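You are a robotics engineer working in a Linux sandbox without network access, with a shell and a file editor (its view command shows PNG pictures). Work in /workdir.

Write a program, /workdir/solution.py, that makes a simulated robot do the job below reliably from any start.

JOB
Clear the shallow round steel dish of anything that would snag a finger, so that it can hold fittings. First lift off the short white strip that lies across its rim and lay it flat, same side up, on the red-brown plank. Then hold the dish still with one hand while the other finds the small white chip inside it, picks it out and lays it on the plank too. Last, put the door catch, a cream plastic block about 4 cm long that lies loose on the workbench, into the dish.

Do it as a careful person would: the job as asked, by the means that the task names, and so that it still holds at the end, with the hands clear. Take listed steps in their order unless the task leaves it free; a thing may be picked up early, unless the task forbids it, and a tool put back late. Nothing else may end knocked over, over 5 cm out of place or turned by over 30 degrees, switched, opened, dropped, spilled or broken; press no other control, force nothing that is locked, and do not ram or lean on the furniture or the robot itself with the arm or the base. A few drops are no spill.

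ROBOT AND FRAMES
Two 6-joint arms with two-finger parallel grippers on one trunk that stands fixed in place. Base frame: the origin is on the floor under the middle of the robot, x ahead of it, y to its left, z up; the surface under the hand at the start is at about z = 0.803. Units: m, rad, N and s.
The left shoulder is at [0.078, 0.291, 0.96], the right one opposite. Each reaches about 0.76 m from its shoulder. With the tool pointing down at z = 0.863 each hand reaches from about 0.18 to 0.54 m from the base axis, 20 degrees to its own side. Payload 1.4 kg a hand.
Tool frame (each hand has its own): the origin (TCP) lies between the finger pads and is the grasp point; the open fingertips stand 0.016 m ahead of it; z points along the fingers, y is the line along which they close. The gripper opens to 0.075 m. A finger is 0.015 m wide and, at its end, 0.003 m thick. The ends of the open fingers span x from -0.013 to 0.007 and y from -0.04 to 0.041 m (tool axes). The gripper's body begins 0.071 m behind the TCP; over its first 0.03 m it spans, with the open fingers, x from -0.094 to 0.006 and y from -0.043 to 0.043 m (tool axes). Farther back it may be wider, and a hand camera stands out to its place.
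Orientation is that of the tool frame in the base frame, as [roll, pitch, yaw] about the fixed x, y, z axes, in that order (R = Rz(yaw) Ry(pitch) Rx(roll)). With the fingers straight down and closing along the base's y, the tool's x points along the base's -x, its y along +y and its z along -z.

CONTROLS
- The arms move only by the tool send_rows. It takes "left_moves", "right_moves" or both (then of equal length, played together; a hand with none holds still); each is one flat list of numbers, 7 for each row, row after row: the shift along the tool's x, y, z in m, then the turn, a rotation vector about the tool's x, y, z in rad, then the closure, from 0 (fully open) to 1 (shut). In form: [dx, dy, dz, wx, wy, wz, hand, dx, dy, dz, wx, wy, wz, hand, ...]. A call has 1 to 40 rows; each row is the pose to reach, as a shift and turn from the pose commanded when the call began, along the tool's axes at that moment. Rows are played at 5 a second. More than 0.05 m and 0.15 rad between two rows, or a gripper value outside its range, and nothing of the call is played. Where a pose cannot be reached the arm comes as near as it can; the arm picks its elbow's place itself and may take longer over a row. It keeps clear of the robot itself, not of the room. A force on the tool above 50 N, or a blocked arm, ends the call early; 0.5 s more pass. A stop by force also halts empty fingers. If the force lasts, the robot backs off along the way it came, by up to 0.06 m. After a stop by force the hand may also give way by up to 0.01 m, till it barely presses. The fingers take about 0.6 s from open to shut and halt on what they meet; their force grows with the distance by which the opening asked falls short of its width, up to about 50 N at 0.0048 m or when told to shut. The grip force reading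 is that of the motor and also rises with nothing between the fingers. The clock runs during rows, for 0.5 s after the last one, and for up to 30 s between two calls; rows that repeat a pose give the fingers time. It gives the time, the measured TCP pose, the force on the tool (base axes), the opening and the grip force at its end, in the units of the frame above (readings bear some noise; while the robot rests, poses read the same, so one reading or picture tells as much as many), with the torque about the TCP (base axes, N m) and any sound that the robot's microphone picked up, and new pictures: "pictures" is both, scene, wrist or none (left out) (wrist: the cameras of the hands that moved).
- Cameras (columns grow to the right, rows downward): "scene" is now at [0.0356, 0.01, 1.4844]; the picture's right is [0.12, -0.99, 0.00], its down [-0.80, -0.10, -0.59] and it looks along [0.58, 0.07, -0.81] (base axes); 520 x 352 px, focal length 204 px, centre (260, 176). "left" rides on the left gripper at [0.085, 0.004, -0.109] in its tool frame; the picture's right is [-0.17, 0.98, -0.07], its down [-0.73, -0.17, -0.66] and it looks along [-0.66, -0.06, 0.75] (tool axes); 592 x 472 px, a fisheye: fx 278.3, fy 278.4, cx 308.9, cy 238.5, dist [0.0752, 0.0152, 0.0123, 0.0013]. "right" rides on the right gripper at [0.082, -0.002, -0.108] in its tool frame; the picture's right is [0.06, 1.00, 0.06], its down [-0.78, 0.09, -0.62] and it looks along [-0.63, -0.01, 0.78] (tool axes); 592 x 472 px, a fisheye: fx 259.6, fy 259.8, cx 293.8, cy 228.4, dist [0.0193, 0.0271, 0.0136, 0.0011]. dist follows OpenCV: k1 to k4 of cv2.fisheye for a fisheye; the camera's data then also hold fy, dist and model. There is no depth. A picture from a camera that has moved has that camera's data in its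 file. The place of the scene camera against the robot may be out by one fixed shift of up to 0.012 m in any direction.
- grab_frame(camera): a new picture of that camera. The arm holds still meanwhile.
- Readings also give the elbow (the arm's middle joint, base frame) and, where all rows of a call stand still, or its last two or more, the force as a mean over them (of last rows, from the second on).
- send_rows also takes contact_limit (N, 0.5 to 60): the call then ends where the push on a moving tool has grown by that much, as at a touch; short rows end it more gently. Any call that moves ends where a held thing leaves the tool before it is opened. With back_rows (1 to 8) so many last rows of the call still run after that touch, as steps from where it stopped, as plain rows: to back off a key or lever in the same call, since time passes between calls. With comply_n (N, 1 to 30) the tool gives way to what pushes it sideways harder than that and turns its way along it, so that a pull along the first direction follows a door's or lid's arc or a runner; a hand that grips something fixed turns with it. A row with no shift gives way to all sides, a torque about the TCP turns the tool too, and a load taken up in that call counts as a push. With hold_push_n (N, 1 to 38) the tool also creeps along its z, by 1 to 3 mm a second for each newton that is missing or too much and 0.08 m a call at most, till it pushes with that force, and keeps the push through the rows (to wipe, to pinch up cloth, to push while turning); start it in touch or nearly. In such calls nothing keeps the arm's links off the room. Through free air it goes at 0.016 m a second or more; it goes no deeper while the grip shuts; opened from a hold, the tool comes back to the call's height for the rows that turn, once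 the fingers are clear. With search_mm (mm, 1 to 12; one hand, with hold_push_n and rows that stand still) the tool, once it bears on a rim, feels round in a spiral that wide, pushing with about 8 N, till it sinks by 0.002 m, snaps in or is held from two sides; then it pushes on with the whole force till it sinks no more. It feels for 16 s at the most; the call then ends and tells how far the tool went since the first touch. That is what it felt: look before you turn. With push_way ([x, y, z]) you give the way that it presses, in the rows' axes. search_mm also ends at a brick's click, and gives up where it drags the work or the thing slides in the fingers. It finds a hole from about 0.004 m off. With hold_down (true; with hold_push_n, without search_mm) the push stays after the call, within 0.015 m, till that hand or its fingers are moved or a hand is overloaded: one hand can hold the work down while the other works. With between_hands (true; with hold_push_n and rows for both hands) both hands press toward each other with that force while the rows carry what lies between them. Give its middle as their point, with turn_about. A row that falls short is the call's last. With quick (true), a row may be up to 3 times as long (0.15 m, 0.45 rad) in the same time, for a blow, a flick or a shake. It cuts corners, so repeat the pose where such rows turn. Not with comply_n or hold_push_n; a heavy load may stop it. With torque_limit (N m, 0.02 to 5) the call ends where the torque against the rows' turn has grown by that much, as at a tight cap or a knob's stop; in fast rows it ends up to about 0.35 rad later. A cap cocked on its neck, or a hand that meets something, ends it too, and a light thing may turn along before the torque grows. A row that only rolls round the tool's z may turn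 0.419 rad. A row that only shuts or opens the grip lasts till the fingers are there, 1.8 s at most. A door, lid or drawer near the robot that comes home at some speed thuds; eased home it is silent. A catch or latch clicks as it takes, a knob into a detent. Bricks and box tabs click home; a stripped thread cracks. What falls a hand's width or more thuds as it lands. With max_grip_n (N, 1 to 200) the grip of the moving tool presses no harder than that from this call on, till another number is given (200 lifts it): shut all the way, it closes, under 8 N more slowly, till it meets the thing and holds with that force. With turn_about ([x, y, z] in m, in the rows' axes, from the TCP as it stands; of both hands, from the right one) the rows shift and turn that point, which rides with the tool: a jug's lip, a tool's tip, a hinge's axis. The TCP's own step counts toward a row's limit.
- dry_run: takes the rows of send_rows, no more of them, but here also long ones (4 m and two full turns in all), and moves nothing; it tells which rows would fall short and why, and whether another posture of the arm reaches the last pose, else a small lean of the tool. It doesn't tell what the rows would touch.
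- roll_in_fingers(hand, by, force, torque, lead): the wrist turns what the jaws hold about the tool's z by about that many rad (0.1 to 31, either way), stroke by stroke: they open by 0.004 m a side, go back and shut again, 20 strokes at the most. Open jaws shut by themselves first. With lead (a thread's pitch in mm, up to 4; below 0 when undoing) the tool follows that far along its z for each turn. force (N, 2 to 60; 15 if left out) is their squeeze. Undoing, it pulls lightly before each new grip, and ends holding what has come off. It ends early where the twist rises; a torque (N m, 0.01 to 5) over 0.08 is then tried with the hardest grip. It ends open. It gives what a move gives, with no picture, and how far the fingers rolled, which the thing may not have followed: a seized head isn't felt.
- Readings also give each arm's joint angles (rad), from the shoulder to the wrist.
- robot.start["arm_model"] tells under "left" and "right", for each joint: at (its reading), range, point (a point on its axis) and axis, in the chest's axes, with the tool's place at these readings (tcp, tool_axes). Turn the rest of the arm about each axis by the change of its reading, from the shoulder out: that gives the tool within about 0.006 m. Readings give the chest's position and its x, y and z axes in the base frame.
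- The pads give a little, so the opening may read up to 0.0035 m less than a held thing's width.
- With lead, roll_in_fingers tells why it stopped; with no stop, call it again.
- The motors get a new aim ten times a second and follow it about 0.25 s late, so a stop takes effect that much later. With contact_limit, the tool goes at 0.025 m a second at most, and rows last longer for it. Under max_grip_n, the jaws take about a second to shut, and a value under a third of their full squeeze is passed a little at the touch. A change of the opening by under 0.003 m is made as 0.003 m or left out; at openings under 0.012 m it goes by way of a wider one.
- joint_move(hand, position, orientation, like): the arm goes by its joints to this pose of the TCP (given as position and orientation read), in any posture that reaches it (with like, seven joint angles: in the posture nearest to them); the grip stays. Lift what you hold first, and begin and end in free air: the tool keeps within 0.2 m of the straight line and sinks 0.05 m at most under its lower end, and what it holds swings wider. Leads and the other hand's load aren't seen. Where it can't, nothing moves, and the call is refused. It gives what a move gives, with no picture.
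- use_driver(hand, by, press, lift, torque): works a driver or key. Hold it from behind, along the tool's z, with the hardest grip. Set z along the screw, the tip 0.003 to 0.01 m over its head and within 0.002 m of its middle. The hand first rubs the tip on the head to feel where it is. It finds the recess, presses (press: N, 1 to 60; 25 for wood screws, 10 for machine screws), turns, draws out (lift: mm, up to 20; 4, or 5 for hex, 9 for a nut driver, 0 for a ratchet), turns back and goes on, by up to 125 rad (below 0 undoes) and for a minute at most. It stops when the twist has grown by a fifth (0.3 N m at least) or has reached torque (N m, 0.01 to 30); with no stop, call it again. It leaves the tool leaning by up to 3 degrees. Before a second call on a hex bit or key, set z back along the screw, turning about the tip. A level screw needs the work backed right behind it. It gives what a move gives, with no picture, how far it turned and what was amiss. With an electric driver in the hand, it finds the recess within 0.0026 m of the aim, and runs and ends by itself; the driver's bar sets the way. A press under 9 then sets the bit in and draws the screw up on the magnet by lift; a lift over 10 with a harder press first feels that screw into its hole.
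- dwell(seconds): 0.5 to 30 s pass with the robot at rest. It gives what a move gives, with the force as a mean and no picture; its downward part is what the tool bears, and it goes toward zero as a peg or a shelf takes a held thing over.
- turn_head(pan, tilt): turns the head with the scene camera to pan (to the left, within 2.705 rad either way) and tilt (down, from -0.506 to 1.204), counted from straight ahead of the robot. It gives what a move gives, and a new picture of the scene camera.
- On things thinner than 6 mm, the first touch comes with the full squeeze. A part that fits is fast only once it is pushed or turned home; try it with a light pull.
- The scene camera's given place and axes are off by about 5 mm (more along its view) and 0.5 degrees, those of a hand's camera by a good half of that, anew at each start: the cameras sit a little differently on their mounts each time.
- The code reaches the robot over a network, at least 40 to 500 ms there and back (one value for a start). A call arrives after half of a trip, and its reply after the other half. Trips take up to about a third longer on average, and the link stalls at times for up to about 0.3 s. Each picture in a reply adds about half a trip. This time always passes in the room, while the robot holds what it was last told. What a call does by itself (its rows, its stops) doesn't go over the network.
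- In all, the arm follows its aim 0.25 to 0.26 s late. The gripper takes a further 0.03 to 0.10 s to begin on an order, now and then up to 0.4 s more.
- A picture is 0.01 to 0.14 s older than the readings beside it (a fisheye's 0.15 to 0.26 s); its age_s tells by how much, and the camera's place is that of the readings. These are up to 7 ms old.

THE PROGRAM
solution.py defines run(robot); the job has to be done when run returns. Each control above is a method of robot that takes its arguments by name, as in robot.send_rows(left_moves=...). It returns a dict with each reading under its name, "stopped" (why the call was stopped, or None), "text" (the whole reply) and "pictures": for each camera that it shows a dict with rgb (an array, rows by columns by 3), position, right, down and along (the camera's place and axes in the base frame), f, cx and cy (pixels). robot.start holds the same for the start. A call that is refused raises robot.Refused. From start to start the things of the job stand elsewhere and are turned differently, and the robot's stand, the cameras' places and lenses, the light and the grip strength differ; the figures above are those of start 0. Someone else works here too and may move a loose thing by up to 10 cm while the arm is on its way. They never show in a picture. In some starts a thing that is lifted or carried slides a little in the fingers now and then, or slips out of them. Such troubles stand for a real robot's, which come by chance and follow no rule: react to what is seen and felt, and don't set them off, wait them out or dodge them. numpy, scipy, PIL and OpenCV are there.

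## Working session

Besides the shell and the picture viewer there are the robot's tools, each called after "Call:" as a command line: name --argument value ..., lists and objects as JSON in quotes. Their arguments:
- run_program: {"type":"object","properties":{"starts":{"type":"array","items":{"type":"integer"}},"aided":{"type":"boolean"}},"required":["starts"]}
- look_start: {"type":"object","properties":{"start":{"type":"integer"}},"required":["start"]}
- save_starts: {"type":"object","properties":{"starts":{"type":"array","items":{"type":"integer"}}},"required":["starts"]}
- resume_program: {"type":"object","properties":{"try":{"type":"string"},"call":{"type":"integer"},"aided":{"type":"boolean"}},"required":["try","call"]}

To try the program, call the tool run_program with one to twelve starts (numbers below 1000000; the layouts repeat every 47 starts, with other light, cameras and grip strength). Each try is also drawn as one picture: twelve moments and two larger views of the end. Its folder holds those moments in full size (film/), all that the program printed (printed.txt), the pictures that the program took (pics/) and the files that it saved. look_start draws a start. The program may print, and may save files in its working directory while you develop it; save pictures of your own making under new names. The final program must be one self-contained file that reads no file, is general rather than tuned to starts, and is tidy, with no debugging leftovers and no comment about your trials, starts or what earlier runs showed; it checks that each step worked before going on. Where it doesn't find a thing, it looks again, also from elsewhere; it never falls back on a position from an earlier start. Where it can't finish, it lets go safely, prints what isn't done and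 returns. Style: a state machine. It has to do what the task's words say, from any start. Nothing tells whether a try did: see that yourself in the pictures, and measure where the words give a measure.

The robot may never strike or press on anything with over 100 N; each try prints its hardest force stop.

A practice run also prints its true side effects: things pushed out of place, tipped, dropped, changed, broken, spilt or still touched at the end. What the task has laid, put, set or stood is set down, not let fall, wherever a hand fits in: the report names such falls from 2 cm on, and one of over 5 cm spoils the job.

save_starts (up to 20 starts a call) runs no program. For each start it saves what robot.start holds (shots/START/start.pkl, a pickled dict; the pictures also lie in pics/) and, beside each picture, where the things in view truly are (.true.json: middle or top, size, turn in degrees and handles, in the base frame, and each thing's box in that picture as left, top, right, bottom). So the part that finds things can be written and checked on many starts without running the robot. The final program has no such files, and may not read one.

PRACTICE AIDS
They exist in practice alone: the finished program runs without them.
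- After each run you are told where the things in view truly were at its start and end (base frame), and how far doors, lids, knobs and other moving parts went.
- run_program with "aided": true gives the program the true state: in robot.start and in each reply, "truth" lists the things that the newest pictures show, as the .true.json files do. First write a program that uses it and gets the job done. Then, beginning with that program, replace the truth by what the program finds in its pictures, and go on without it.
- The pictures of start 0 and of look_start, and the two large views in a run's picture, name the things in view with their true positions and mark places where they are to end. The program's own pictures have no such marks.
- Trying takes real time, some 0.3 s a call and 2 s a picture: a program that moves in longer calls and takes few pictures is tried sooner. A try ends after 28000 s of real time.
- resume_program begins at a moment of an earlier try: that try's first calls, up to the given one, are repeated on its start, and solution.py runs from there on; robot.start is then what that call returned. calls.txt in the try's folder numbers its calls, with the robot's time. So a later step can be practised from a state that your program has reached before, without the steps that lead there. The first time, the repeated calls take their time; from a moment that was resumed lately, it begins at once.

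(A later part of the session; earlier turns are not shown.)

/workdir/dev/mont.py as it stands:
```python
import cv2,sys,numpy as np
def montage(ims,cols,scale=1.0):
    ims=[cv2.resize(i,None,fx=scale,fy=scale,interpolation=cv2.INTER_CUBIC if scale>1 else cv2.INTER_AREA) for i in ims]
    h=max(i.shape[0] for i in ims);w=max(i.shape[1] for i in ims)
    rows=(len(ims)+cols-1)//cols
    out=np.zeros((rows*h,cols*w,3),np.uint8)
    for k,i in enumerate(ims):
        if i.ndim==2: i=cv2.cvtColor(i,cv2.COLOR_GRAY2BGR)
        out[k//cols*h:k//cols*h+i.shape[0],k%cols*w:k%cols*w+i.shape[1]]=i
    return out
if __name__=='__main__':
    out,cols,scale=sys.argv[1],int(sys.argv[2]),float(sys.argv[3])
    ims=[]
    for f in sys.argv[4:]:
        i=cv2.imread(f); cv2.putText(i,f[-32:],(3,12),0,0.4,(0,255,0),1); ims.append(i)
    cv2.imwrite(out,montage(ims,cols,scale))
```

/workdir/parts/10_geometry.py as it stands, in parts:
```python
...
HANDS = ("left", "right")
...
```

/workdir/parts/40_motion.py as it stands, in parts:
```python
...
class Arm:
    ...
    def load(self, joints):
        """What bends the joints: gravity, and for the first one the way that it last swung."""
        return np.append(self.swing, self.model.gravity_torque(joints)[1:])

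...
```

```bash
cd /workdir && sed -n '/== hold_dish/,$p' runs/007_start1/dev.txt | cut -c1-170; echo; echo ======; sed -n '/== take_strip/,$p' runs/007_start7/dev.txt | cut -c1-170
```

```text
== hold_dish  call 61 cpu 9
   #62 move l to [330. 290.] h 174.3 ang [-0. 15.  0.] err [ 2.2  2.1 -3.2] [-0.  -0.1  0.6] F [-0.2, 1.1, 1.1] w 75.0 t 122
   #63 move l to [488.5  77.8] h 148.8 ang [ 44.2   0.  -30. ] err [-0.6  2.7  0.7] [0.2 0.2 0.1] F [1.6, -0.2, 2.0] w 75.0 t 126
   #64 pic left ties 242 bench 797.2 play [-0.06, -0.02, -0.02, 0.06, 0.25, -0.18]
      cand [64] dish 1.00 [482.  -4.] -0 f0 | 0.12 [458. -33.] 0 f0
   #65 move l to [476.8  10. ] h 117.4 ang [ 64.2  -0.  -15. ] err [ 0.3  0.7 -0.5] [-0.2  0.1  0.3] F [-7.5, 4.6, -2.7] w 75.0 t 129
   #66 pic left ties 285 bench 797.1 play [-0.07, -0.05, -0.01, 0.13, 0.3, -0.25]
      cand [66] dish 1.00 [483.  -6.] -0 f0 | 1.00 [483.  -6.] -0 f0
   FOUND dish xy [482.8  -5.5] yaw -0.0 size [129.6 129.6  35.9] foot 0.0  ERR [-6.2  3.5] yaw -4.0
   #67 move l to [467.4  70.4] h 81.9 ang [ 10.  -0. -33.] err [-1.2 -2.6 -0.6] [-0.3  0.1 -0.3] F [-7.8, 0.6, -1.6] w 29.5 t 133
   #68 pic left ties 207 bench 798.0 play [-0.0, -0.07, -0.08, -0.05, 0.04, 0.15]
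      still dish True before 0.99 0.88 after 1.00 0.88 shift [-1.2  2.5]
   #69 move l to [467.4  70.4] h 41.6 ang [ 10.  -0. -33.] err [-2.5  0.6 -2.2] [ 0.   0.3 -0. ] F [-0.6, -0.1, 1.3] w 29.5 t 135
   #71 settle l to [467.4  70.4] h 41.6 ang [ 10.  -0. -33.] err [ 0.   0.5 -0.8] [ 0.  -0.2 -0. ] F [3.2, 0.3, 1.3] w 29.5 t 137
   #72 move l to [469.5  58.6] h 23.2 ang [ 10.  -0. -33.] err [0.5 1.  0.1] [ 0.1 -0.1 -0. ] F [-4.9, 2.0, 0.9] w 29.5 t 138
   #77 settle l to [469.5  58.6] h 23.2 ang [ 10.  -0. -33.] err [ 0.9 -0.3 -0.2] [ 0.1 -0.3 -0.3] F [-5.0, 1.0, 1.5] w 29.5 t 143
      TRUTH dish [0.492, -0.01, 0.82] 96.0 tilt 3 [0.797, 0.843] 
      TRUTH chip [0.498, -0.036, 0.809] 102.0 tilt 3 [0.807, 0.812] 
   #78 grip l [0.0, 10.0] w 4.3 gf 12.1 F [0.8, -0.8, -0.1] at [473.3  57.5 835.4]
== take_chip  call 78 cpu 10
   #79 move r to [516.1 -72.7] h 118.4 ang [-45.1  -0.   15. ] err [ 4.8 -4.7  2.6] [-0.6 -0.5 -0.1] F [0.1, -0.3, 0.8] w 75.0 t 150
   #80 pic right ties 220 bench 797.9 play [-0.04, -0.12, -0.05, 0.16, 0.4, -0.11]
      cand [80] dish 1.00 [486.  -7.] 0 f0 | 0.14 [458. -28.] 0 f0
   #81 move r to [474.3 -31.3] h 107.2 ang [-65.5  -0.   15. ] err [ 1.3  0.  -0.2] [0.3 0.3 0. ] F [6.2, 2.3, 0.9] w 75.0 t 153
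   #82 pic right ties 243 bench 797.8 play [-0.02, 0.03, 0.04, 0.12, 0.41, -0.03]
      cand [82] dish 1.00 [486.  -7.] -0 f0 | 1.00 [486.  -7.] 0 f0
   FOUND dish xy [486.2  -6.7] yaw -0.0 size [130.3 130.3  36.1] foot 0.0  ERR [-5.8  3.3] yaw -6.0
      cand [82] chip 0.79 [494. -34.] 12 f4 | 0.20 [469. -38.] -15 f4
      cand [80] chip 1.00 [493. -32.] 13 f4 | 0.24 [496. -43.] 16 f4
   FOUND chip xy [494.  -32.8] yaw 13.4 size [18.2 18.1  3. ] foot 4.0  ERR [-4.   3.2] yaw 1.4
   #83 move r to [494.7 -35.6] h 59.8 ang [103.4  18.    0. ] err [1.5 2.5 5. ] [ 0.7 -0.4 -0.3] F [3.6, 3.2, 1.5] w 27.0 t 162
   #84 pic right ties 195 bench 797.9 play [0.16, -0.05, -0.02, 0.11, 0.23, 0.04]
      still chip True before 0.09 1.00 after 0.78 1.00 shift [-3.   3.1]
   #85 move r to [494.7 -35.6] h 12.8 ang [103.4  18.    0. ] err [ 0.1  1.4 -0. ] [0.  0.  0.1] F [1.4, 0.9, 1.2] w 27.0 t 164
      TRUTH dish [0.492, -0.009, 0.819] 96.0 tilt 3 [0.797, 0.841] 
      TRUTH chip [0.498, -0.036, 0.808] 102.0 tilt 2 [0.806, 0.81] 
      TRUTH chip [0.498, -0.036, 0.808] 101.0 tilt 3 [0.806, 0.81] 
   #90 settle r to [494.7 -35.6] h 12.8 ang [103.4  18.    0. ] err [3.5 0.9 2.6] [ 0.2 -0.4 -0.1] F [-7.0, -3.4, 0.0] w 27.0 t 169
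      TRUTH dish [0.492, -0.009, 0.817] 96.0 tilt 0 [0.799, 0.834] 
      TRUTH chip [0.498, -0.035, 0.805] 101.0 tilt 0 [0.803, 0.806] 
   #91 move r to [494.7 -35.6] h 0.9 ang [103.4  18.    0. ] err [3.5 2.6 6.3] [ 0.6 -0.9 -0. ] F [0.4, 1.6, 1.5] w 27.0 t 172
      TRUTH dish [0.493, -0.009, 0.817] 96.0 tilt 0 [0.799, 0.834] 
      TRUTH chip [0.508, -0.034, 0.805] 101.0 tilt 0 [0.803, 0.806] 
   #92 grip r [0.0, 20.0] w 0.0 gf 7.5 F [1.8, 0.4, 2.5] at [496.1 -33.5 823.6]
!! TROUBLE take_chip Trouble('the chip is not in the fingers')

======
== take_strip  call 41 cpu 8
      cand [39] dish 0.78 [628.  56.] -0 f0 | 0.11 [598.  25.] -0 f0
   #42 move r to [590.2  12.8] h 95.0 ang [132.  10. -30.] err [ 0.7 -0.6  2.5] [ 0.  -0.4 -0.1] F [-1.4, -0.2, 1.1] w 75.0 t 87
   #43 pic right ties 95 bench 792.8 play [0.01, -0.02, -0.0, 0.06, -0.0, -0.12]
      cand [43] dish 0.82 [629.  56.] 0 f0 | 0.81 [629.  56.] 0 f0
   FOUND dish xy [628.9  55.9] yaw 0.0 size [128.  128.   35.4] foot 0.0  ERR [ 9.9 -1.1] yaw -3.0
   #44 move r to [530.1  48.9] h 137.6 ang [132.  -0. -30.] err [ 0.2 -5.  -4. ] [-0.2  0.5 -0.7] F [9.9, 7.1, 1.3] w 75.0 t 90
   #45 pic right ties 101 bench 792.5 play [-0.01, 0.25, 0.1, -0.07, 0.0, -0.32]
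      cand [45] strip 0.96 [629.  55.] 93 f35 | 0.40 [628.  73.] 93 f35
   #46 move r to [591.6  -7.9] h 123.6 ang [131.9  10.  -30. ] err [-1.8  0.6  5. ] [ 0.2 -0.4 -0.1] F [2.8, 1.4, 1.6] w 75.0 t 92
   #47 pic right ties 142 bench 792.6 play [-0.04, -0.07, -0.02, 0.07, 0.02, -0.01]
      cand [47] strip 1.00 [630.  57.] 93 f35 | 0.28 [617.  50.] 77 f35
   FOUND strip xy [629.6  56.8] yaw 93.5 size [172.3  19.9   6. ] foot 35.4  ERR [10.6 -0.2] yaw 0.5
   #48 move r to [629.2  12.4] h 68.3 ang [ 83.5  51.  -12. ] err [-1.3  0.9  1.4] [-0.1 -0.5  0.1] F [-4.7, -0.9, 0.2] w 39.9 t 97
   #49 pic right ties 44 bench 793.3 play [-0.06, 0.06, -0.0, -0.28, 0.52, 0.16]
      still strip True before 0.96 1.00 after 0.96 1.00 shift [-2.5  1.3]
   #50 move r to [629.2  12.4] h 52.1 ang [ 83.5  51.  -12. ] err [-2.1 -0.4 -9.6] [-0.6  0.8  0.1] F [4.3, 1.7, 0.7] w 39.9 t 98
   #55 settle r to [629.2  12.4] h 52.1 ang [ 83.5  51.  -12. ] err [ 1.  -0.2 -0.8] [-0.3 -0.1  0.1] F [-3.6, -2.6, 0.7] w 39.9 t 103
   #56 move r to [629.2  12.4] h 29.7 ang [ 83.5  51.  -12. ] err [-2.7 -0.3 -5.7] [-0.2  0.8  0.2] F [7.3, 2.9, -0.4] w 39.9 t 106
      TRUTH strip [0.624, 0.059, 0.837] 85.0 tilt 1 [0.833, 0.84] 
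   #57 grip r [0.0, 20.0] w 19.6 gf 15.6 F [5.5, 1.6, 0.9] at [626.9  12.6 834.5]
      TRUTH strip [0.627, 0.06, 0.857] 85.0 tilt 1 [0.853, 0.861] 
   #58 move r to [629.2  12.4] h 42.3 ang [ 83.5  51.  -12. ] err [0.3 1.1 4.8] [ 0.2 -0.2 -0. ] F [-3.9, -0.9, 0.2] w 19.6 t 111
== lay_strip  call 58 cpu 9
      TRUTH strip [0.511, -0.25, 0.85] 40.0 tilt 1 [0.847, 0.853] 
      TRUTH dish [0.618, 0.054, 0.813] 94.0 tilt 0 [0.795, 0.83] 
      TRUTH chip [0.619, 0.031, 0.801] 94.0 tilt 0 [0.799, 0.802] 
   #59 move r to [ 486.1 -282.1] h 42.3 ang [ 38.5  51.  -12. ] err [ 0.2 -0.6 -4. ] [ 0.2  0.8 -0.1] F [4.0, -0.3, -1.5] w 19.6 t 116
   #60 pic right ties 21 bench 792.9 play [0.03, -0.01, -0.01, -0.04, -0.4, -0.03]
      still plank True before 0.44 0.35 after 0.43 0.35 shift [-1.5  1.9]
      TRUTH strip [0.51, -0.25, 0.836] 39.0 tilt 0 [0.833, 0.839] 
   #61 move r to [ 486.1 -282.1] h 28.7 ang [ 38.5  51.  -12. ] err [-0.5 -1.1 -3.9] [ 0.2  1.1 -0.3] F [-0.4, -0.1, 2.5] w 19.6 t 118
      TRUTH strip [0.51, -0.251, 0.839] 40.0 tilt 2 [0.835, 0.843] 
   #62 settle r to [ 486.1 -282.1] h 28.7 ang [ 38.5  51.  -12. ] err [-0.6 -1.1 -1.1] [-0.2 -0.2  0. ] F [2.8, -0.5, -2.0] w 19.6 t 119
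      TRUTH strip [0.512, -0.251, 0.831] 39.0 tilt 2 [0.827, 0.835] 
   #63 move r to [ 486.1 -282.1] h 18.7 ang [ 38.5  51.  -12. ] err [ 0.5 -0.8  0. ] [-0.1 -0.2 -0.3] F [-0.3, -0.7, 3.7] w 19.6 t 121
      TRUTH strip [0.512, -0.251, 0.815] 40.0 tilt 0 [0.812, 0.818] 
   #64 grip r [0.0316] w 31.5 gf 0.1 F [-1.1, -0.4, 1.8] at [ 488.1 -283.3  828.4]
   #65 move r to [ 488.1 -283.3] h 64.0 ang [ 38.   51.3 -12.6] err [ 1.1  0.5 -1.8] [0.  0.  0.2] F [0.4, 0.2, -2.9] w 31.5 t 124
   #66 move r to [ 461.4 -209.4] h 134.9 ang [105.4  -0.  -15. ] err [0.9 0.3 0.3] [ 0.1 -0.1 -0. ] F [5.1, 2.1, 0.5] w 75.0 t 129
   #67 pic right ties 132 bench 792.9 play [-0.02, -0.01, -0.0, -0.03, -0.22, 0.19]
      cand [67] strip 1.00 [ 525. -252.] 40 f18 | 0.28 [ 540. -239.] 40 f18
   #68 move r to [ 510.7 -245.8] h 100.2 ang [105.8  -0.    0. ] err [-1.   1.3 -1.8] [-0.2  0.1  0.7] F [-8.9, -1.5, -2.0] w 75.0 t 131
   #69 pic right ties 93 bench 792.7 play [0.0, -0.14, -0.07, 0.02, -0.38, 0.04]
      cand [69] strip 1.00 [ 525. -253.] 40 f18 | 1.00 [ 526. -253.] 40 f18
   FOUND strip xy [ 525.  -252.5] yaw 40.4 size [170.2  20.    6. ] foot 17.7  ERR [13.  -1.5] yaw 0.4
== hold_dish  call 69 cpu 10
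   #70 move l to [330. 290.] h 179.0 ang [-0. 15.  0.] err [-0.   2.  -2.3] [0.2 0.5 0.2] F [-4.2, 0.8, -0.8] w 75.0 t 135
   #71 move l to [561.3  71.5] h 112.0 ang [-103.2   -0.    30. ] err [ 0.6 -1.9  1.6] [-0.4 -0.  -0.1] F [-1.6, 2.0, 0.5] w 75.0 t 141
   #72 pic left ties 107 bench 792.3 play [-0.05, -0.01, 0.02, 0.12, 0.06, -0.17]
      cand [72] dish 1.00 [627.  55.] -0 f0 | 0.05 [595.  23.] -0 f0
   #73 move l to [553.1   7.1] h 98.1 ang [-103.3   -0.    30. ] err [-1.  -2.4  1.6] [-0.3 -0.3 -0.1] F [-5.4, 5.4, -1.8] w 75.0 t 143
   #74 pic left ties 106 bench 792.3 play [-0.01, 0.0, -0.01, -0.08, 0.07, -0.15]
      cand [74] dish 0.99 [627.  55.] -0 f0 | 0.99 [627.  54.] -0 f0
   FOUND dish xy [627.3  55.1] yaw -0.0 size [128.5 128.5  35.6] foot 0.0  ERR [9.3 1.1] yaw -4.0
   #75 move l to [597.2 125.7] h 81.9 ang [ 20.   5. -33.] err [-2.8 -1.7 -6.7] [ 0.2  1.2 -0.1] F [3.3, 0.5, -0.4] w 29.2 t 151
   #76 pic left ties 91 bench 793.1 play [0.04, -0.06, -0.04, -0.08, -0.04, -0.19]
      still dish True before 0.98 0.85 after 1.00 0.85 shift [-2.4  2. ]
   #77 move l to [597.2 125.7] h 40.7 ang [ 20.   5. -33.] err [0.8 0.1 7.9] [-0.1 -0.3  0.1] F [3.5, -1.2, 1.5] w 29.2 t 153
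   #82 settle l to [597.2 125.7] h 40.7 ang [ 20.   5. -33.] err [ 0.3 -0.4  1.4] [-0.3 -0.2 -0. ] F [2.1, 0.1, -0.1] w 29.2 t 158
   #83 move l to [603.1 115.2] h 22.3 ang [ 20.   5. -33.] err [-0.2 -0.2  7.1] [-0.1 -0.6  0. ] F [-10.8, 1.8, 0.0] w 29.2 t 160
   #87 settle l to [603.1 115.2] h 22.3 ang [ 20.   5. -33.] err [0.5 0.2 1.1] [ 0.2 -0.1  0.1] F [10.7, -1.6, -1.5] w 29.2 t 164
      TRUTH dish [0.62, 0.054, 0.815] 96.0 tilt 3 [0.794, 0.837] 
      TRUTH chip [0.629, 0.03, 0.804] 115.0 tilt 3 [0.802, 0.806] 
   #88 grip l [0.0, 10.0] w 2.4 gf 14.7 F [2.9, -1.0, -1.0] at [603.8 116.  833.2]
== take_chip  call 88 cpu 11
      TRUTH chip [0.629, 0.031, 0.804] 115.0 tilt 3 [0.802, 0.806] 
   #89 move r to [538.3  60. ] h 106.6 ang [132.  -0. -30.] err [ 1.5 -1.  -0.9] [ 0.2  0.1 -0.4] F [3.2, 2.0, 0.3] w 75.0 t 171
   #90 pic right ties 75 bench 793.1 play [-0.0, 0.06, 0.05, 0.19, 0.15, -0.1]
      cand [90] dish 0.80 [629.  56.] -0 f0 | 0.09 [602.  20.] -0 f0
   #91 move r to [591.2  12.9] h 95.4 ang [132.  10. -30.] err [-1.9  3.4  3.5] [ 0.2 -0.4  0.3] F [-1.6, -0.2, -0.3] w 75.0 t 173
   #92 pic right ties 128 bench 793.0 play [-0.01, -0.08, -0.03, 0.08, 0.17, -0.06]
      cand [92] dish 0.69 [630.  56.] -0 f0 | 0.69 [630.  56.] 0 f0
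   FOUND dish xy [629.7  55.7] yaw -0.0 size [127.7 127.7  35.4] foot 0.0  ERR [9.7 1.7] yaw -6.0
      cand [92] chip 1.00 [639.  34.] 25 f4 | 0.47 [652.  27.] 40 f4
      cand [90] chip 1.00 [639.  33.] 26 f4 | 0.25 [644.  26.] 42 f4
   FOUND chip xy [639.   33.3] yaw 25.0 size [18.1 18.   3. ] foot 4.0  ERR [10.   2.3] yaw -0.0
      TRUTH dish [0.62, 0.054, 0.815] 96.0 tilt 2 [0.794, 0.836] 
      TRUTH chip [0.629, 0.031, 0.804] 115.0 tilt 2 [0.801, 0.806] 
   #93 move r to [632.  31.] h 59.9 ang [20. 45.  0.] err [-0.  -1.8 -1.9] [ 0.3 -0.  -0.3] F [-4.0, -3.9, 0.4] w 27.0 t 180
      TRUTH chip [0.629, 0.031, 0.803] 115.0 tilt 2 [0.801, 0.806] 
   #94 pic right ties 7 bench 793.1 play [0.01, 0.01, 0.0, -0.01, -0.14, -0.03]
      still chip True before 0.39 0.82 after 1.00 1.00 shift [1.3 3.4]
   #95 move r to [632.  31.] h 12.9 ang [20. 45.  0.] err [-1.6 -0.6 -1.9] [-0.4  0.5  0.4] F [-5.5, -4.4, 0.6] w 27.0 t 182
   #100 settle r to [632.  31.] h 12.9 ang [20. 45.  0.] err [0.2 0.2 1. ] [ 0.3 -0.2 -0.1] F [0.4, 0.6, -1.9] w 27.0 t 187
      TRUTH dish [0.62, 0.054, 0.814] 96.0 tilt 1 [0.794, 0.833] 
      TRUTH chip [0.629, 0.031, 0.802] 115.0 tilt 1 [0.8, 0.804] 
   #101 move r to [632.  31.] h 0.9 ang [20. 45.  0.] err [-0.2 -0.4  2.7] [ 0.  -0.1  0.1] F [-3.4, -1.0, 1.5] w 27.0 t 189
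      TRUTH dish [0.621, 0.054, 0.814] 96.0 tilt 1 [0.794, 0.834] 
      TRUTH chip [0.629, 0.03, 0.802] 109.0 tilt 2 [0.8, 0.804] 
   #102 grip r [0.0, 20.0] w 17.3 gf 17.1 F [-2.9, -2.3, 1.5] at [633.3  30.5 812.3]
      TRUTH dish [0.621, 0.054, 0.814] 97.0 tilt 2 [0.794, 0.834] 
      TRUTH chip [0.629, 0.03, 0.844] 109.0 tilt 2 [0.842, 0.846] 
   #103 move r to [632.  31.] h 47.9 ang [20. 45.  0.] err [-0.3 -1.1 -0.7] [ 0.  -0.  -0.2] F [-5.9, -4.0, -0.7] w 17.3 t 194
== lay_chip  call 103 cpu 12
      TRUTH strip [0.512, -0.252, 0.815] 40.0 tilt 0 [0.812, 0.818] 
      TRUTH dish [0.62, 0.054, 0.814] 97.0 tilt 2 [0.794, 0.834] 
      TRUTH chip [0.583, -0.186, 0.817] 170.0 tilt 167 [0.812, 0.821] 
   #104 NOTE stopped in row 16 (right hand): the held thing left the tool; the commanded pose is now the measured one ['stopped in row 16 (right hand): the held thing lef
!! TROUBLE lay_chip Trouble('stopped in row 16 (right hand): the held thing left the tool; the commanded pose is now the measured one')
```

View /workdir/runs/007_start1/film.png

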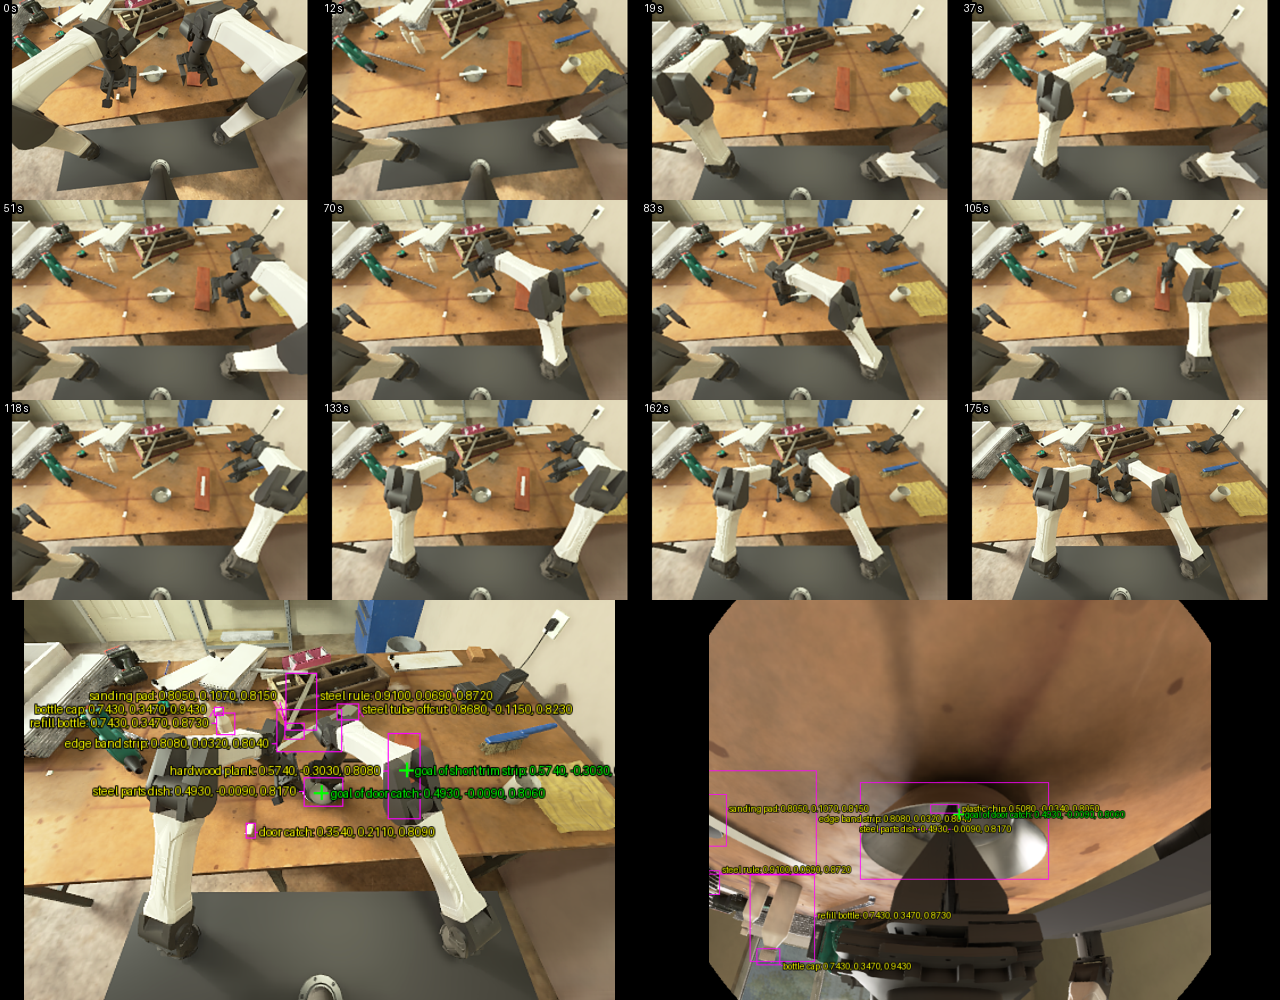

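```bash
cd /workdir/dev && cat > t13.py <<'EOF'
from lib import *
for run_ in sys.argv[1:]:
    D=pickle.load(open(f'../runs/{run_}/dev.pkl','rb'))
    for h in HANDS:
        E=[e for e in D['events'] if e[0]=='send' and e[2]==h]
        print(run_,h)
        for j in range(6):
            out=[]
            for _,n,_,q0,c0,C,q1,tq in E:
                if len(C)<6 or abs(q1[j]-q0[j])<0.03: continue
                d=C[-1,j]-C[-5,j]
                if abs(d)<0.02: continue
                out.append((np.sign(d),(C[-1,j]-q1[j])*1000,tq[j]))
            out=np.array(out)
            for sg in (1,-1):
                o=out[out[:,0]==sg];o=o[np.argsort(o[:,2])]
                print('  j%d %+d'%(j,sg),' '.join('%.1f(%.1f)'%(a,b) if j in (1,2) else '%.1f'%a for _,a,b in o))
EOF
python t13.py 007_start1 007_start7
```

```text
007_start1 left
  j0 +1 -1.3 4.2 6.2 7.5 6.6
  j0 -1 -6.3 -13.0 -5.3 -5.3 -0.6
  j1 +1 7.7(8.0) 13.6(9.0) 12.8(10.2) 11.8(10.2) 13.5(10.4) 14.1(10.6)
  j1 -1 -1.0(4.6) -9.4(4.7) -10.3(8.7) -7.3(10.1) -10.3(10.5)
  j2 +1 -6.6(5.0) -6.7(5.0) -0.4(5.2) 3.7(5.3) -1.6(5.3) 6.6(5.6) -1.1(5.7) -6.3(5.9)
  j2 -1 -1.1(5.1) -10.8(5.2) -6.5(5.2) -10.6(5.4)
  j3 +1 -2.1 3.1 0.4 7.7 5.0 7.0
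  j3 -1 4.6 -3.8 -5.6 -2.5 10.7 1.7 -4.6 -11.8 -2.2
  j4 +1 11.9 5.5
  j4 -1 -5.7
  j5 +1 9.2 5.2 3.7 11.5 2.2 1.8 -1.8
  j5 -1 -1.0 -4.4 -9.6 -8.3 -7.1 -9.2
007_start1 right
  j0 +1 13.7 5.9 4.3 3.7 6.0 6.3
  j0 -1 1.8 -5.4 -1.1 -5.3 -5.1 -6.2 -3.8 -2.1
  j1 +1 14.4(8.0) 20.5(10.5) 10.8(10.8) -3.1(11.1) 8.5(11.7) 16.9(11.9)
  j1 -1 -9.3(4.7) -14.3(8.8) -19.8(9.7) -6.0(9.8) -16.1(9.9) -15.1(10.1) -9.8(10.2) -17.3(10.5) -16.9(10.5) -23.9(10.9)
  j2 +1 8.2(5.0) 11.5(5.1) 14.2(5.1) 3.1(5.2) -3.4(5.2) -4.3(5.2) 17.4(5.2) 9.8(5.3) 11.5(5.4) 10.4(5.4) -1.4(5.4) 4.8(5.5) 11.1(5.7) 11.3(5.9)
  j2 -1 -14.8(5.1) -6.8(5.2) -19.7(5.2) 25.1(5.3) -7.8(5.3) 9.0(5.3)
  j3 +1 -1.5 0.2 8.3 9.4 1.9 -12.7 -7.9 7.2
  j3 -1 -6.8 -8.2 -2.7 -3.3 -14.1 0.9 -3.0 -10.6 -2.9 -9.5 -3.7 -11.0 -2.6 -10.4 -7.7
  j4 +1 11.7 4.6 4.5 6.5 7.4 5.4
  j4 -1 -4.3 -10.2 -4.1 -8.0 -5.9 -7.5
  j5 +1 9.6 8.0 3.4 8.6 12.6 8.8 4.8 7.9 7.1 6.5
  j5 -1 -4.8 -2.5 -4.9 -10.4 -5.0 -10.2 -4.0 -5.0 -11.0
007_start7 left
  j0 +1 -1.3 5.1 4.7 1.8
  j0 -1 -5.4 -8.1 -3.4 -2.4
  j1 +1 11.9(8.0) 13.4(10.5) 8.9(10.6) 22.9(12.5)
  j1 -1 -7.8(4.0) -10.2(4.6) -16.7(8.8) -12.2(10.1) -15.2(10.5) -28.6(12.4)
  j2 +1 4.2(4.9) 8.4(5.1) 10.7(5.2) 10.8(5.3) 18.9(5.4) 24.6(5.4) 11.5(5.6) 8.5(5.8)
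  j2 -1 -10.4(5.1) -12.7(5.2) -25.5(5.4) 2.3(5.6)
  j3 +1 2.8 10.0 5.0
  j3 -1 -5.4 -8.1 -11.3 -5.2 -7.7 -17.7 -22.9 -7.9 -9.3 -10.2
  j4 +1 9.0
  j4 -1 -1.0 -2.0 -8.6
  j5 +1 6.1 7.7 6.0 7.1 7.0 7.3 7.7
  j5 -1 -4.7 -2.0 -5.2 -6.8
007_start7 right
  j0 +1 -4.3 4.8 6.6 5.2 3.0 3.5
  j0 -1 -6.0 -1.3 -5.0 -2.9 -1.3 -0.6 -1.4 -2.8
  j1 +1 8.7(8.0) 19.2(10.0) 17.9(10.5) 18.5(11.0) 12.3(11.5) 26.0(11.7) 6.9(12.0) 8.0(13.0)
  j1 -1 -0.9(4.6) -14.5(6.6) -14.0(6.8) -12.4(8.7) -11.0(10.0) -6.8(10.5) -12.7(10.9) -5.9(11.1)
  j2 +1 4.6(4.5) -0.9(4.8) 22.1(4.9) -1.8(5.0) 4.7(5.3) -3.0(5.6) 12.0(5.6) -12.1(5.6) -4.0(5.7) -11.7(5.8) 6.3(5.9)
  j2 -1 -9.2(4.8) -25.8(4.9) -20.5(5.0) -19.4(5.1) -3.6(5.2) 4.7(5.5) -29.6(5.5) -23.2(5.6) -10.0(5.6) -37.5(5.9)
  j3 +1 14.7 -0.8 12.2 10.6 6.6 15.4 17.7 21.9 11.0
  j3 -1 0.2 -13.0 -0.3 -5.7 -11.1 -0.5 -13.2 -1.9 -7.2 -2.3 -14.6 -0.4 21.3
  j4 +1 11.9 6.5 4.5 6.1 7.2 8.1 7.2
  j4 -1 -5.1 -5.0 -5.2 -8.4 -10.3
  j5 +1 5.5 3.0 -1.1 2.9 -1.8 2.6 7.9 1.3 9.7
  j5 -1 -8.2 -3.7 -1.9 -5.7 -8.0 -9.9 -2.2 -7.0 -5.2 -3.1
```

```bash
cd /workdir/dev && cat > t14.py <<'EOF'
from lib import *
np.set_printoptions(precision=1)
D=pickle.load(open(f'../runs/{sys.argv[1]}/dev.pkl','rb'))
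for e in D['events']:
    if e[0]=='send' and int(sys.argv[2])<=e[1]<=int(sys.argv[3]):
        _,n,h,q0,c0,C,q1,tq=e
        f=lambda v:' '.join('%6.1f'%x for x in v*1000)
        print(n,h[0],'%2d'%len(C),'dc',f(C[-1]-c0),'| dq',f(q1-q0),'| c-q',f(C[-1]-q1),'| q2 %.2f'%q1[2])
EOF
python t14.py 007_start7 48 63; python t14.py 007_start7 75 103;python t14.py 007_start1 67 92; python t14.py 007_start7 1 8
```

```text
48 r 17 dc -109.9  327.5 -323.1 -206.1 -380.4  860.7 | dq -105.9  345.5 -357.3 -183.5 -378.5  849.7 | c-q   -5.3    8.0    4.5   -7.2  -10.3    7.9 | q2 0.39
50 r  4 dc   -0.8    7.6   58.7  -54.7   -2.3   -1.2 | dq   -1.7   21.6   52.4  -50.1   -3.5   -1.2 | c-q   -4.3   -6.0   10.8  -11.7   -9.1    7.9 | q2 0.44
51 r  2 dc   -1.6  -36.2    1.7   -5.0   -3.5    2.7 | dq   -1.8  -37.0   46.0  -26.9   -2.7   11.9 | c-q   -4.1   -5.2  -33.6   10.2   -9.9   -1.3 | q2 0.49
52 r  2 dc    1.4   35.0  -40.6   20.2   -0.5  -18.3 | dq    0.2   -0.5   -1.8   -7.8   -4.1  -12.2 | c-q   -2.9   30.3  -72.5   38.2   -6.4   -7.4 | q2 0.48
53 r  2 dc    1.8   14.2  -25.4   18.8   14.2   13.9 | dq    1.0   14.4  -33.0   13.1    2.4    5.5 | c-q   -2.1   30.2  -64.8   43.9    5.4    1.0 | q2 0.45
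54 r  2 dc    3.6    4.7   -2.6   11.9    2.3   -8.2 | dq    1.8    3.4  -17.3   24.8    2.8   -1.3 | c-q   -0.3   31.4  -50.2   31.0    4.9   -5.9 | q2 0.43
55 r  2 dc    1.5    5.0   19.9  -16.9   -7.8   -4.3 | dq    1.0   27.5  -37.2   16.3    0.6   -7.3 | c-q    0.1    8.9    6.9   -2.2   -3.5   -2.9 | q2 0.40
56 r  8 dc    2.3  -43.5  146.7 -118.1   -6.2   13.3 | dq    0.4  -26.7  157.6 -118.4   -6.3    4.4 | c-q    2.0   -7.9   -4.0   -1.9   -3.4    6.0 | q2 0.55
57 r  7 dc    0.0    0.0    0.0    0.0    0.0    0.0 | dq   -0.5   -5.3    6.7   -7.3   -0.5    3.8 | c-q    2.5   -2.7  -10.8    5.4   -2.9    2.2 | q2 0.56
58 r  5 dc   -3.4    4.5  -65.8   60.1   12.0   -7.7 | dq   -2.2   -4.0  -70.6   58.2    4.4    0.7 | c-q    1.4    5.7   -6.0    7.3    4.7   -6.2 | q2 0.49
59 r 26 dc -461.1 -986.5 1811.5 -968.9  227.2  292.8 | dq -459.1 -966.7 1801.0 -959.3  224.7  284.1 | c-q   -0.6  -14.0    4.6   -2.3    7.2    2.6 | q2 2.29
61 r  4 dc    6.0   64.8   15.3  -58.5    0.7   -4.5 | dq    3.6   41.4   12.9  -48.6    2.6    2.2 | c-q    1.8    9.3    7.0  -12.2    5.3   -4.2 | q2 2.30
62 r  2 dc    3.2  -33.5   11.9  -18.0    0.5   -8.6 | dq    1.0  -11.0   17.8  -27.0    0.6   -8.4 | c-q    4.1  -13.2    1.1   -3.2    5.2   -4.4 | q2 2.32
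63 r  5 dc    2.3   59.8    4.1  -33.7   -0.5   11.7 | dq    2.0   31.8    7.4  -43.7    4.3    8.0 | c-q    4.4   14.8   -2.3    6.8    0.4   -0.7 | q2 2.33
75 l 33 dc -528.3  238.0 -419.9  271.9 -678.5 1797.2 | dq -526.7  281.4 -449.2  296.8 -665.8 1795.8 | c-q   -2.4  -28.6   18.9  -17.7   -8.6    6.1 | q2 0.52
77 l  6 dc   -5.1   -9.4  188.7 -176.6    2.2   -0.9 | dq   -5.5  -33.6  183.1 -171.4   -1.1    1.7 | c-q   -2.1   -4.4   24.6  -22.9   -5.2    3.5 | q2 0.71
78 l  2 dc    2.8   25.1   17.3  -17.7    3.4   -6.3 | dq    1.2   -1.0   63.2  -54.6   -0.9    0.6 | c-q   -0.5   21.6  -21.3   14.0   -1.0   -3.4 | q2 0.77
79 l  2 dc    5.0    5.8  -51.9   41.2    7.1   -6.7 | dq    2.4   20.2  -66.0   51.3    2.5   -6.2 | c-q    2.1    7.1   -7.2    3.9    3.7   -3.9 | q2 0.70
80 l  2 dc    1.7  -33.4   31.8  -22.3   -3.3   13.7 | dq    1.1   -5.6   16.3  -14.6    0.9    2.5 | c-q    2.6  -20.6    8.3   -3.8   -0.5    7.4 | q2 0.72
81 l  2 dc    0.6   -7.5    4.1   -0.1   -6.7    1.7 | dq    0.1    0.5   -1.0    6.0   -1.9   -0.5 | c-q    3.1  -28.7   13.4   -9.8   -5.4    9.5 | q2 0.72
82 l  2 dc    0.5   -7.9    4.8   -5.7    0.7    2.1 | dq    0.1  -12.1    9.7  -10.9   -3.7    3.1 | c-q    3.4  -24.5    8.4   -4.6   -0.9    8.5 | q2 0.73
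83 l  6 dc   19.3   94.4  -75.7  -13.9   17.3   17.5 | dq   18.5   46.9  -41.7  -19.7   11.0   18.4 | c-q    4.3   22.9  -25.5    1.2    5.4    7.6 | q2 0.69
84 l  2 dc   -2.1   22.7  -18.2   14.3   -1.7   -3.8 | dq    1.2   40.8  -55.2   28.6    1.5   -0.7 | c-q    1.0    4.8   11.5  -13.1    2.2    4.5 | q2 0.63
85 l  2 dc   -5.5  -35.6   42.5  -26.8   -8.2   -3.3 | dq   -4.7  -10.9   35.7  -25.8   -4.5    0.8 | c-q    0.2  -19.9   18.3  -14.1   -1.5    0.4 | q2 0.67
86 l  2 dc   -1.6   -5.5   -8.8   13.8    9.8   -5.1 | dq   -0.6   -6.3    4.9   -1.5    0.9   -1.4 | c-q   -0.8  -19.1    4.6    1.1    7.4   -3.3 | q2 0.67
87 l  2 dc   -1.0    2.1  -12.9    6.0    1.5    0.7 | dq   -0.5    2.2  -15.4   12.5    5.3    0.0 | c-q   -1.3  -19.2    7.1   -5.3    3.6   -2.6 | q2 0.66
88 l  7 dc    0.0    0.0    0.0    0.0    0.0    0.0 | dq    0.6   -7.1    6.4   -2.1    2.9   -0.4 | c-q   -1.9  -12.1    0.7   -3.2    0.7   -2.2 | q2 0.66
89 r 17 dc  500.3  148.7 -147.2 -539.8   -4.9   59.3 | dq  495.5  156.1 -160.6 -526.5   -4.9   58.2 | c-q    3.5   12.3  -10.0   -0.5    6.0   -2.5 | q2 0.95
91 r  5 dc -191.4  123.7 -221.2  138.4 -289.5 -178.7 | dq -184.3  111.2 -208.8  128.5 -273.5 -173.8 | c-q   -3.6   24.7  -22.4    9.5  -10.0   -7.4 | q2 0.74
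93 r 29 dc   25.7  270.7 -338.9 -232.0  431.2 1910.1 | dq   18.8  265.0 -313.6 -243.9  416.6 1903.8 | c-q    3.3   30.4  -47.8   21.3    4.5   -1.1 | q2 0.43
95 r  6 dc    3.9  -12.0  220.4 -195.9    3.1  -11.3 | dq    3.1    6.5  166.3 -160.0   -1.2  -10.0 | c-q    4.2   11.9    6.3  -14.6    8.8   -2.4 | q2 0.59
96 r  2 dc    0.1  -12.5    4.3  -10.9    3.9   15.3 | dq    1.2   -9.7   41.8  -42.9    5.7    9.1 | c-q    3.1    9.1  -31.3   17.4    7.1    3.9 | q2 0.64
97 r  2 dc   -4.3   12.1  -42.8   35.8   -6.7  -13.8 | dq   -1.9   11.3  -73.1   54.1    0.5   -5.2 | c-q    0.6    9.9   -1.0   -0.9   -0.0   -4.7 | q2 0.56
98 r  2 dc   -4.3  -15.9   46.6  -29.4   -8.2    6.1 | dq   -1.6   -0.1   34.2  -22.1   -1.8    1.3 | c-q   -2.1   -5.9   11.4   -8.2   -6.5    0.1 | q2 0.60
99 r  2 dc   -1.7  -13.7    2.1   -0.6   -1.2    0.6 | dq   -1.6   -1.7    5.9   -1.7   -2.7   -0.6 | c-q   -2.1  -17.9    7.6   -7.2   -5.0    1.3 | q2 0.60
100 r  2 dc   -0.1   -3.6  -12.0    2.3    9.2    3.1 | dq   -0.3  -10.4    8.9   -9.0    2.2    4.2 | c-q   -1.9  -11.1  -13.2    4.1    2.1    0.2 | q2 0.61
101 r  6 dc   -0.4   38.7   39.0  -37.8    0.8  -10.6 | dq    0.4    6.7   26.3  -30.4   -0.7   -5.1 | c-q   -2.7   21.0   -0.5   -3.2    3.5   -5.3 | q2 0.64
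102 r  7 dc    0.0    0.0    0.0    0.0    0.0    0.0 | dq    0.7   -0.3   10.0  -17.8    2.6   -4.2 | c-q   -3.3   21.3  -10.5   14.5    0.9   -1.2 | q2 0.65
103 r  8 dc    4.6   -1.1 -197.4  194.3   -6.7   10.0 | dq    2.5   -6.5 -170.4  186.9   -0.0    7.5 | c-q   -1.3   26.7  -37.5   21.9   -5.8    1.4 | q2 0.48
67 l 15 dc -235.5    3.1  235.4 -265.7 -543.0 -1107.9 | dq -228.3    6.2  231.3 -263.7 -531.8 -1101.6 | c-q   -0.6    8.8   -6.5    5.0   -5.7   -1.0 | q2 1.36
69 l  6 dc   -6.6   50.6   96.1 -137.8   16.4   -8.0 | dq   -4.6   46.6   96.3 -134.5    3.6   -4.7 | c-q   -2.6   12.8   -6.7    1.7    7.2   -4.3 | q2 1.45
70 l  2 dc    0.1    2.2  -25.9   14.4    1.0    2.5 | dq    1.0   -0.4  -19.4   11.1    2.8    0.0 | c-q   -3.4   15.3  -13.2    5.0    5.3   -1.8 | q2 1.43
71 l  2 dc    4.4    2.7   19.1  -14.1   -7.1    2.1 | dq    4.0    0.6   13.0  -13.2   -0.3   -1.0 | c-q   -3.0   17.4   -7.1    4.0   -1.5    1.3 | q2 1.45
72 l  6 dc   29.5   43.8  -12.4  -56.2   13.3   30.7 | dq   22.1   47.8   -9.9  -47.6    7.1   24.1 | c-q    4.3   13.5   -9.6   -4.6    4.8    7.9 | q2 1.44
73 l  2 dc    1.5    0.6    1.0   -0.7   -7.4    2.8 | dq    1.7    7.5  -12.8    5.8   -0.4    2.3 | c-q    4.2    6.5    4.2  -11.0   -2.2    8.4 | q2 1.42
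74 l  2 dc   -0.5  -27.6   25.1   -6.3   -5.9    0.4 | dq    1.1   -1.8   21.2  -13.3   -1.2    4.1 | c-q    2.6  -19.2    8.1   -4.0   -6.8    4.7 | q2 1.44
75 l  2 dc   -4.9   -5.6  -20.8   15.5   -0.8  -13.6 | dq   -2.2  -11.3   -1.8    6.5   -4.5   -8.1 | c-q   -0.1  -13.5  -11.0    4.9   -3.1   -0.8 | q2 1.44
76 l  2 dc   -5.0   24.7   -6.2    0.2   14.8   14.4 | dq   -2.8    1.6   -6.5    3.3    5.7   10.3 | c-q   -2.2    9.6  -10.7    1.8    6.0    3.3 | q2 1.44
77 l  2 dc   -1.6    7.1    0.8  -11.9   -5.4  -15.8 | dq   -0.8    7.4   -5.2   -2.2    0.1  -12.1 | c-q   -3.1    9.3   -4.6   -8.0    0.5   -0.4 | q2 1.43
78 l  7 dc    0.0    0.0    0.0    0.0    0.0    0.0 | dq   -0.4    3.1   -4.1   -9.8   -0.4    0.6 | c-q   -2.6    6.3   -0.6    1.9    0.9   -1.0 | q2 1.43
79 r 16 dc  720.4  157.1 -309.6  277.7  310.6  409.7 | dq  712.5  142.8 -329.7  287.8  297.6  397.0 | c-q    6.0   -3.1   25.1  -12.7    5.4    8.0 | q2 0.80
81 r  7 dc  148.7 -235.6  429.6 -235.6  109.6  492.4 | dq  148.4 -222.7  444.4 -238.8  107.6  490.7 | c-q    6.3  -16.1   10.4   -9.5    7.4    9.6 | q2 1.24
83 r 40 dc   31.1  433.5 -624.4  371.9 -330.5 -2905.0 | dq   40.9  409.0 -620.6  363.8 -317.3 -2885.0 | c-q   -3.6    8.5    6.5   -1.5   -5.9  -10.4 | q2 0.62
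85 r  7 dc   -3.6   -4.6  213.6 -202.1    9.4   -1.4 | dq   -5.7    0.3  208.7 -195.5    1.6   -7.2 | c-q   -1.5    3.6   11.5   -8.2    1.9   -4.6 | q2 0.83
86 r  2 dc   -2.2  -23.2   10.9   -5.3    0.9    0.2 | dq   -1.9   -5.1   18.6   -8.5   -0.7   -1.3 | c-q   -1.8  -14.5    3.8   -5.0    3.5   -3.2 | q2 0.85
87 r  2 dc   -0.3   -4.9  -19.6   10.2    3.8    5.3 | dq   -0.2   -1.0  -20.2   11.7    2.1    0.4 | c-q   -2.0  -18.3    4.4   -6.5    5.1    1.7 | q2 0.83
88 r  2 dc   -0.2    0.9   25.6  -16.2   -4.7    3.6 | dq   -0.6   -4.6   24.9  -28.5   -1.4    1.8 | c-q   -1.6  -12.8    5.1    5.9    1.8    3.5 | q2 0.85
89 r  2 dc    1.6   16.0  -23.6   27.5    1.0   -3.4 | dq    0.7    0.6  -11.5   28.5    0.3   -1.4 | c-q   -0.6    2.6   -7.1    4.9    2.5    1.5 | q2 0.84
90 r  2 dc    3.3   12.4   -0.4  -17.6   -0.1    1.9 | dq    1.9   13.9  -29.2    2.5   -0.0    0.4 | c-q    0.8    1.1   21.7  -15.3    2.4    3.0 | q2 0.81
91 r  6 dc    1.7   -2.3   43.1  -41.1   -0.8   -1.3 | dq    2.6   -9.3   50.7  -53.6   -0.9    1.2 | c-q   -0.1    8.1   14.2   -2.7    2.6    0.5 | q2 0.86
92 r  7 dc    0.0    0.0    0.0    0.0    0.0    0.0 | dq   -0.7   -0.8    0.7    7.8   -2.7    0.1 | c-q    0.6    8.9   13.5  -10.5    5.3    0.4 | q2 0.86
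1 l 15 dc -452.9 -246.6  295.4 -251.9  -21.9  510.7 | dq -447.6 -238.8  284.7 -240.6  -22.6  503.6 | c-q   -5.4   -7.8   10.7  -11.3    0.7    7.1 | q2 1.87
2 r 11 dc -660.1 -239.0  353.0 -414.9   -5.7 -659.4 | dq -653.4 -237.5  347.6 -403.7    5.3 -655.0 | c-q   -6.0   -0.9    4.7  -11.1  -10.9   -5.7 | q2 1.85
3 r 15 dc -1099.2  -73.9   22.2  150.3  -27.3 -136.0 | dq -1103.9  -71.7   27.4  127.0  -34.9 -139.8 | c-q   -1.3   -3.1   -0.5   12.2   -3.3   -1.9 | q2 1.88
6 l 15 dc 1102.8   96.9  -37.0 -141.8   27.4  135.8 | dq 1098.7   87.0  -23.8 -145.3   22.2  137.0 | c-q   -1.3    2.1   -2.5   -7.7    5.9    6.0 | q2 1.85
7 l  6 dc   17.7  464.1 -502.7  168.9  -12.5   16.0 | dq   13.3  454.3 -492.6  151.2   -4.3   17.9 | c-q    3.1   11.9  -12.7   10.0   -2.3    4.1 | q2 1.35
```

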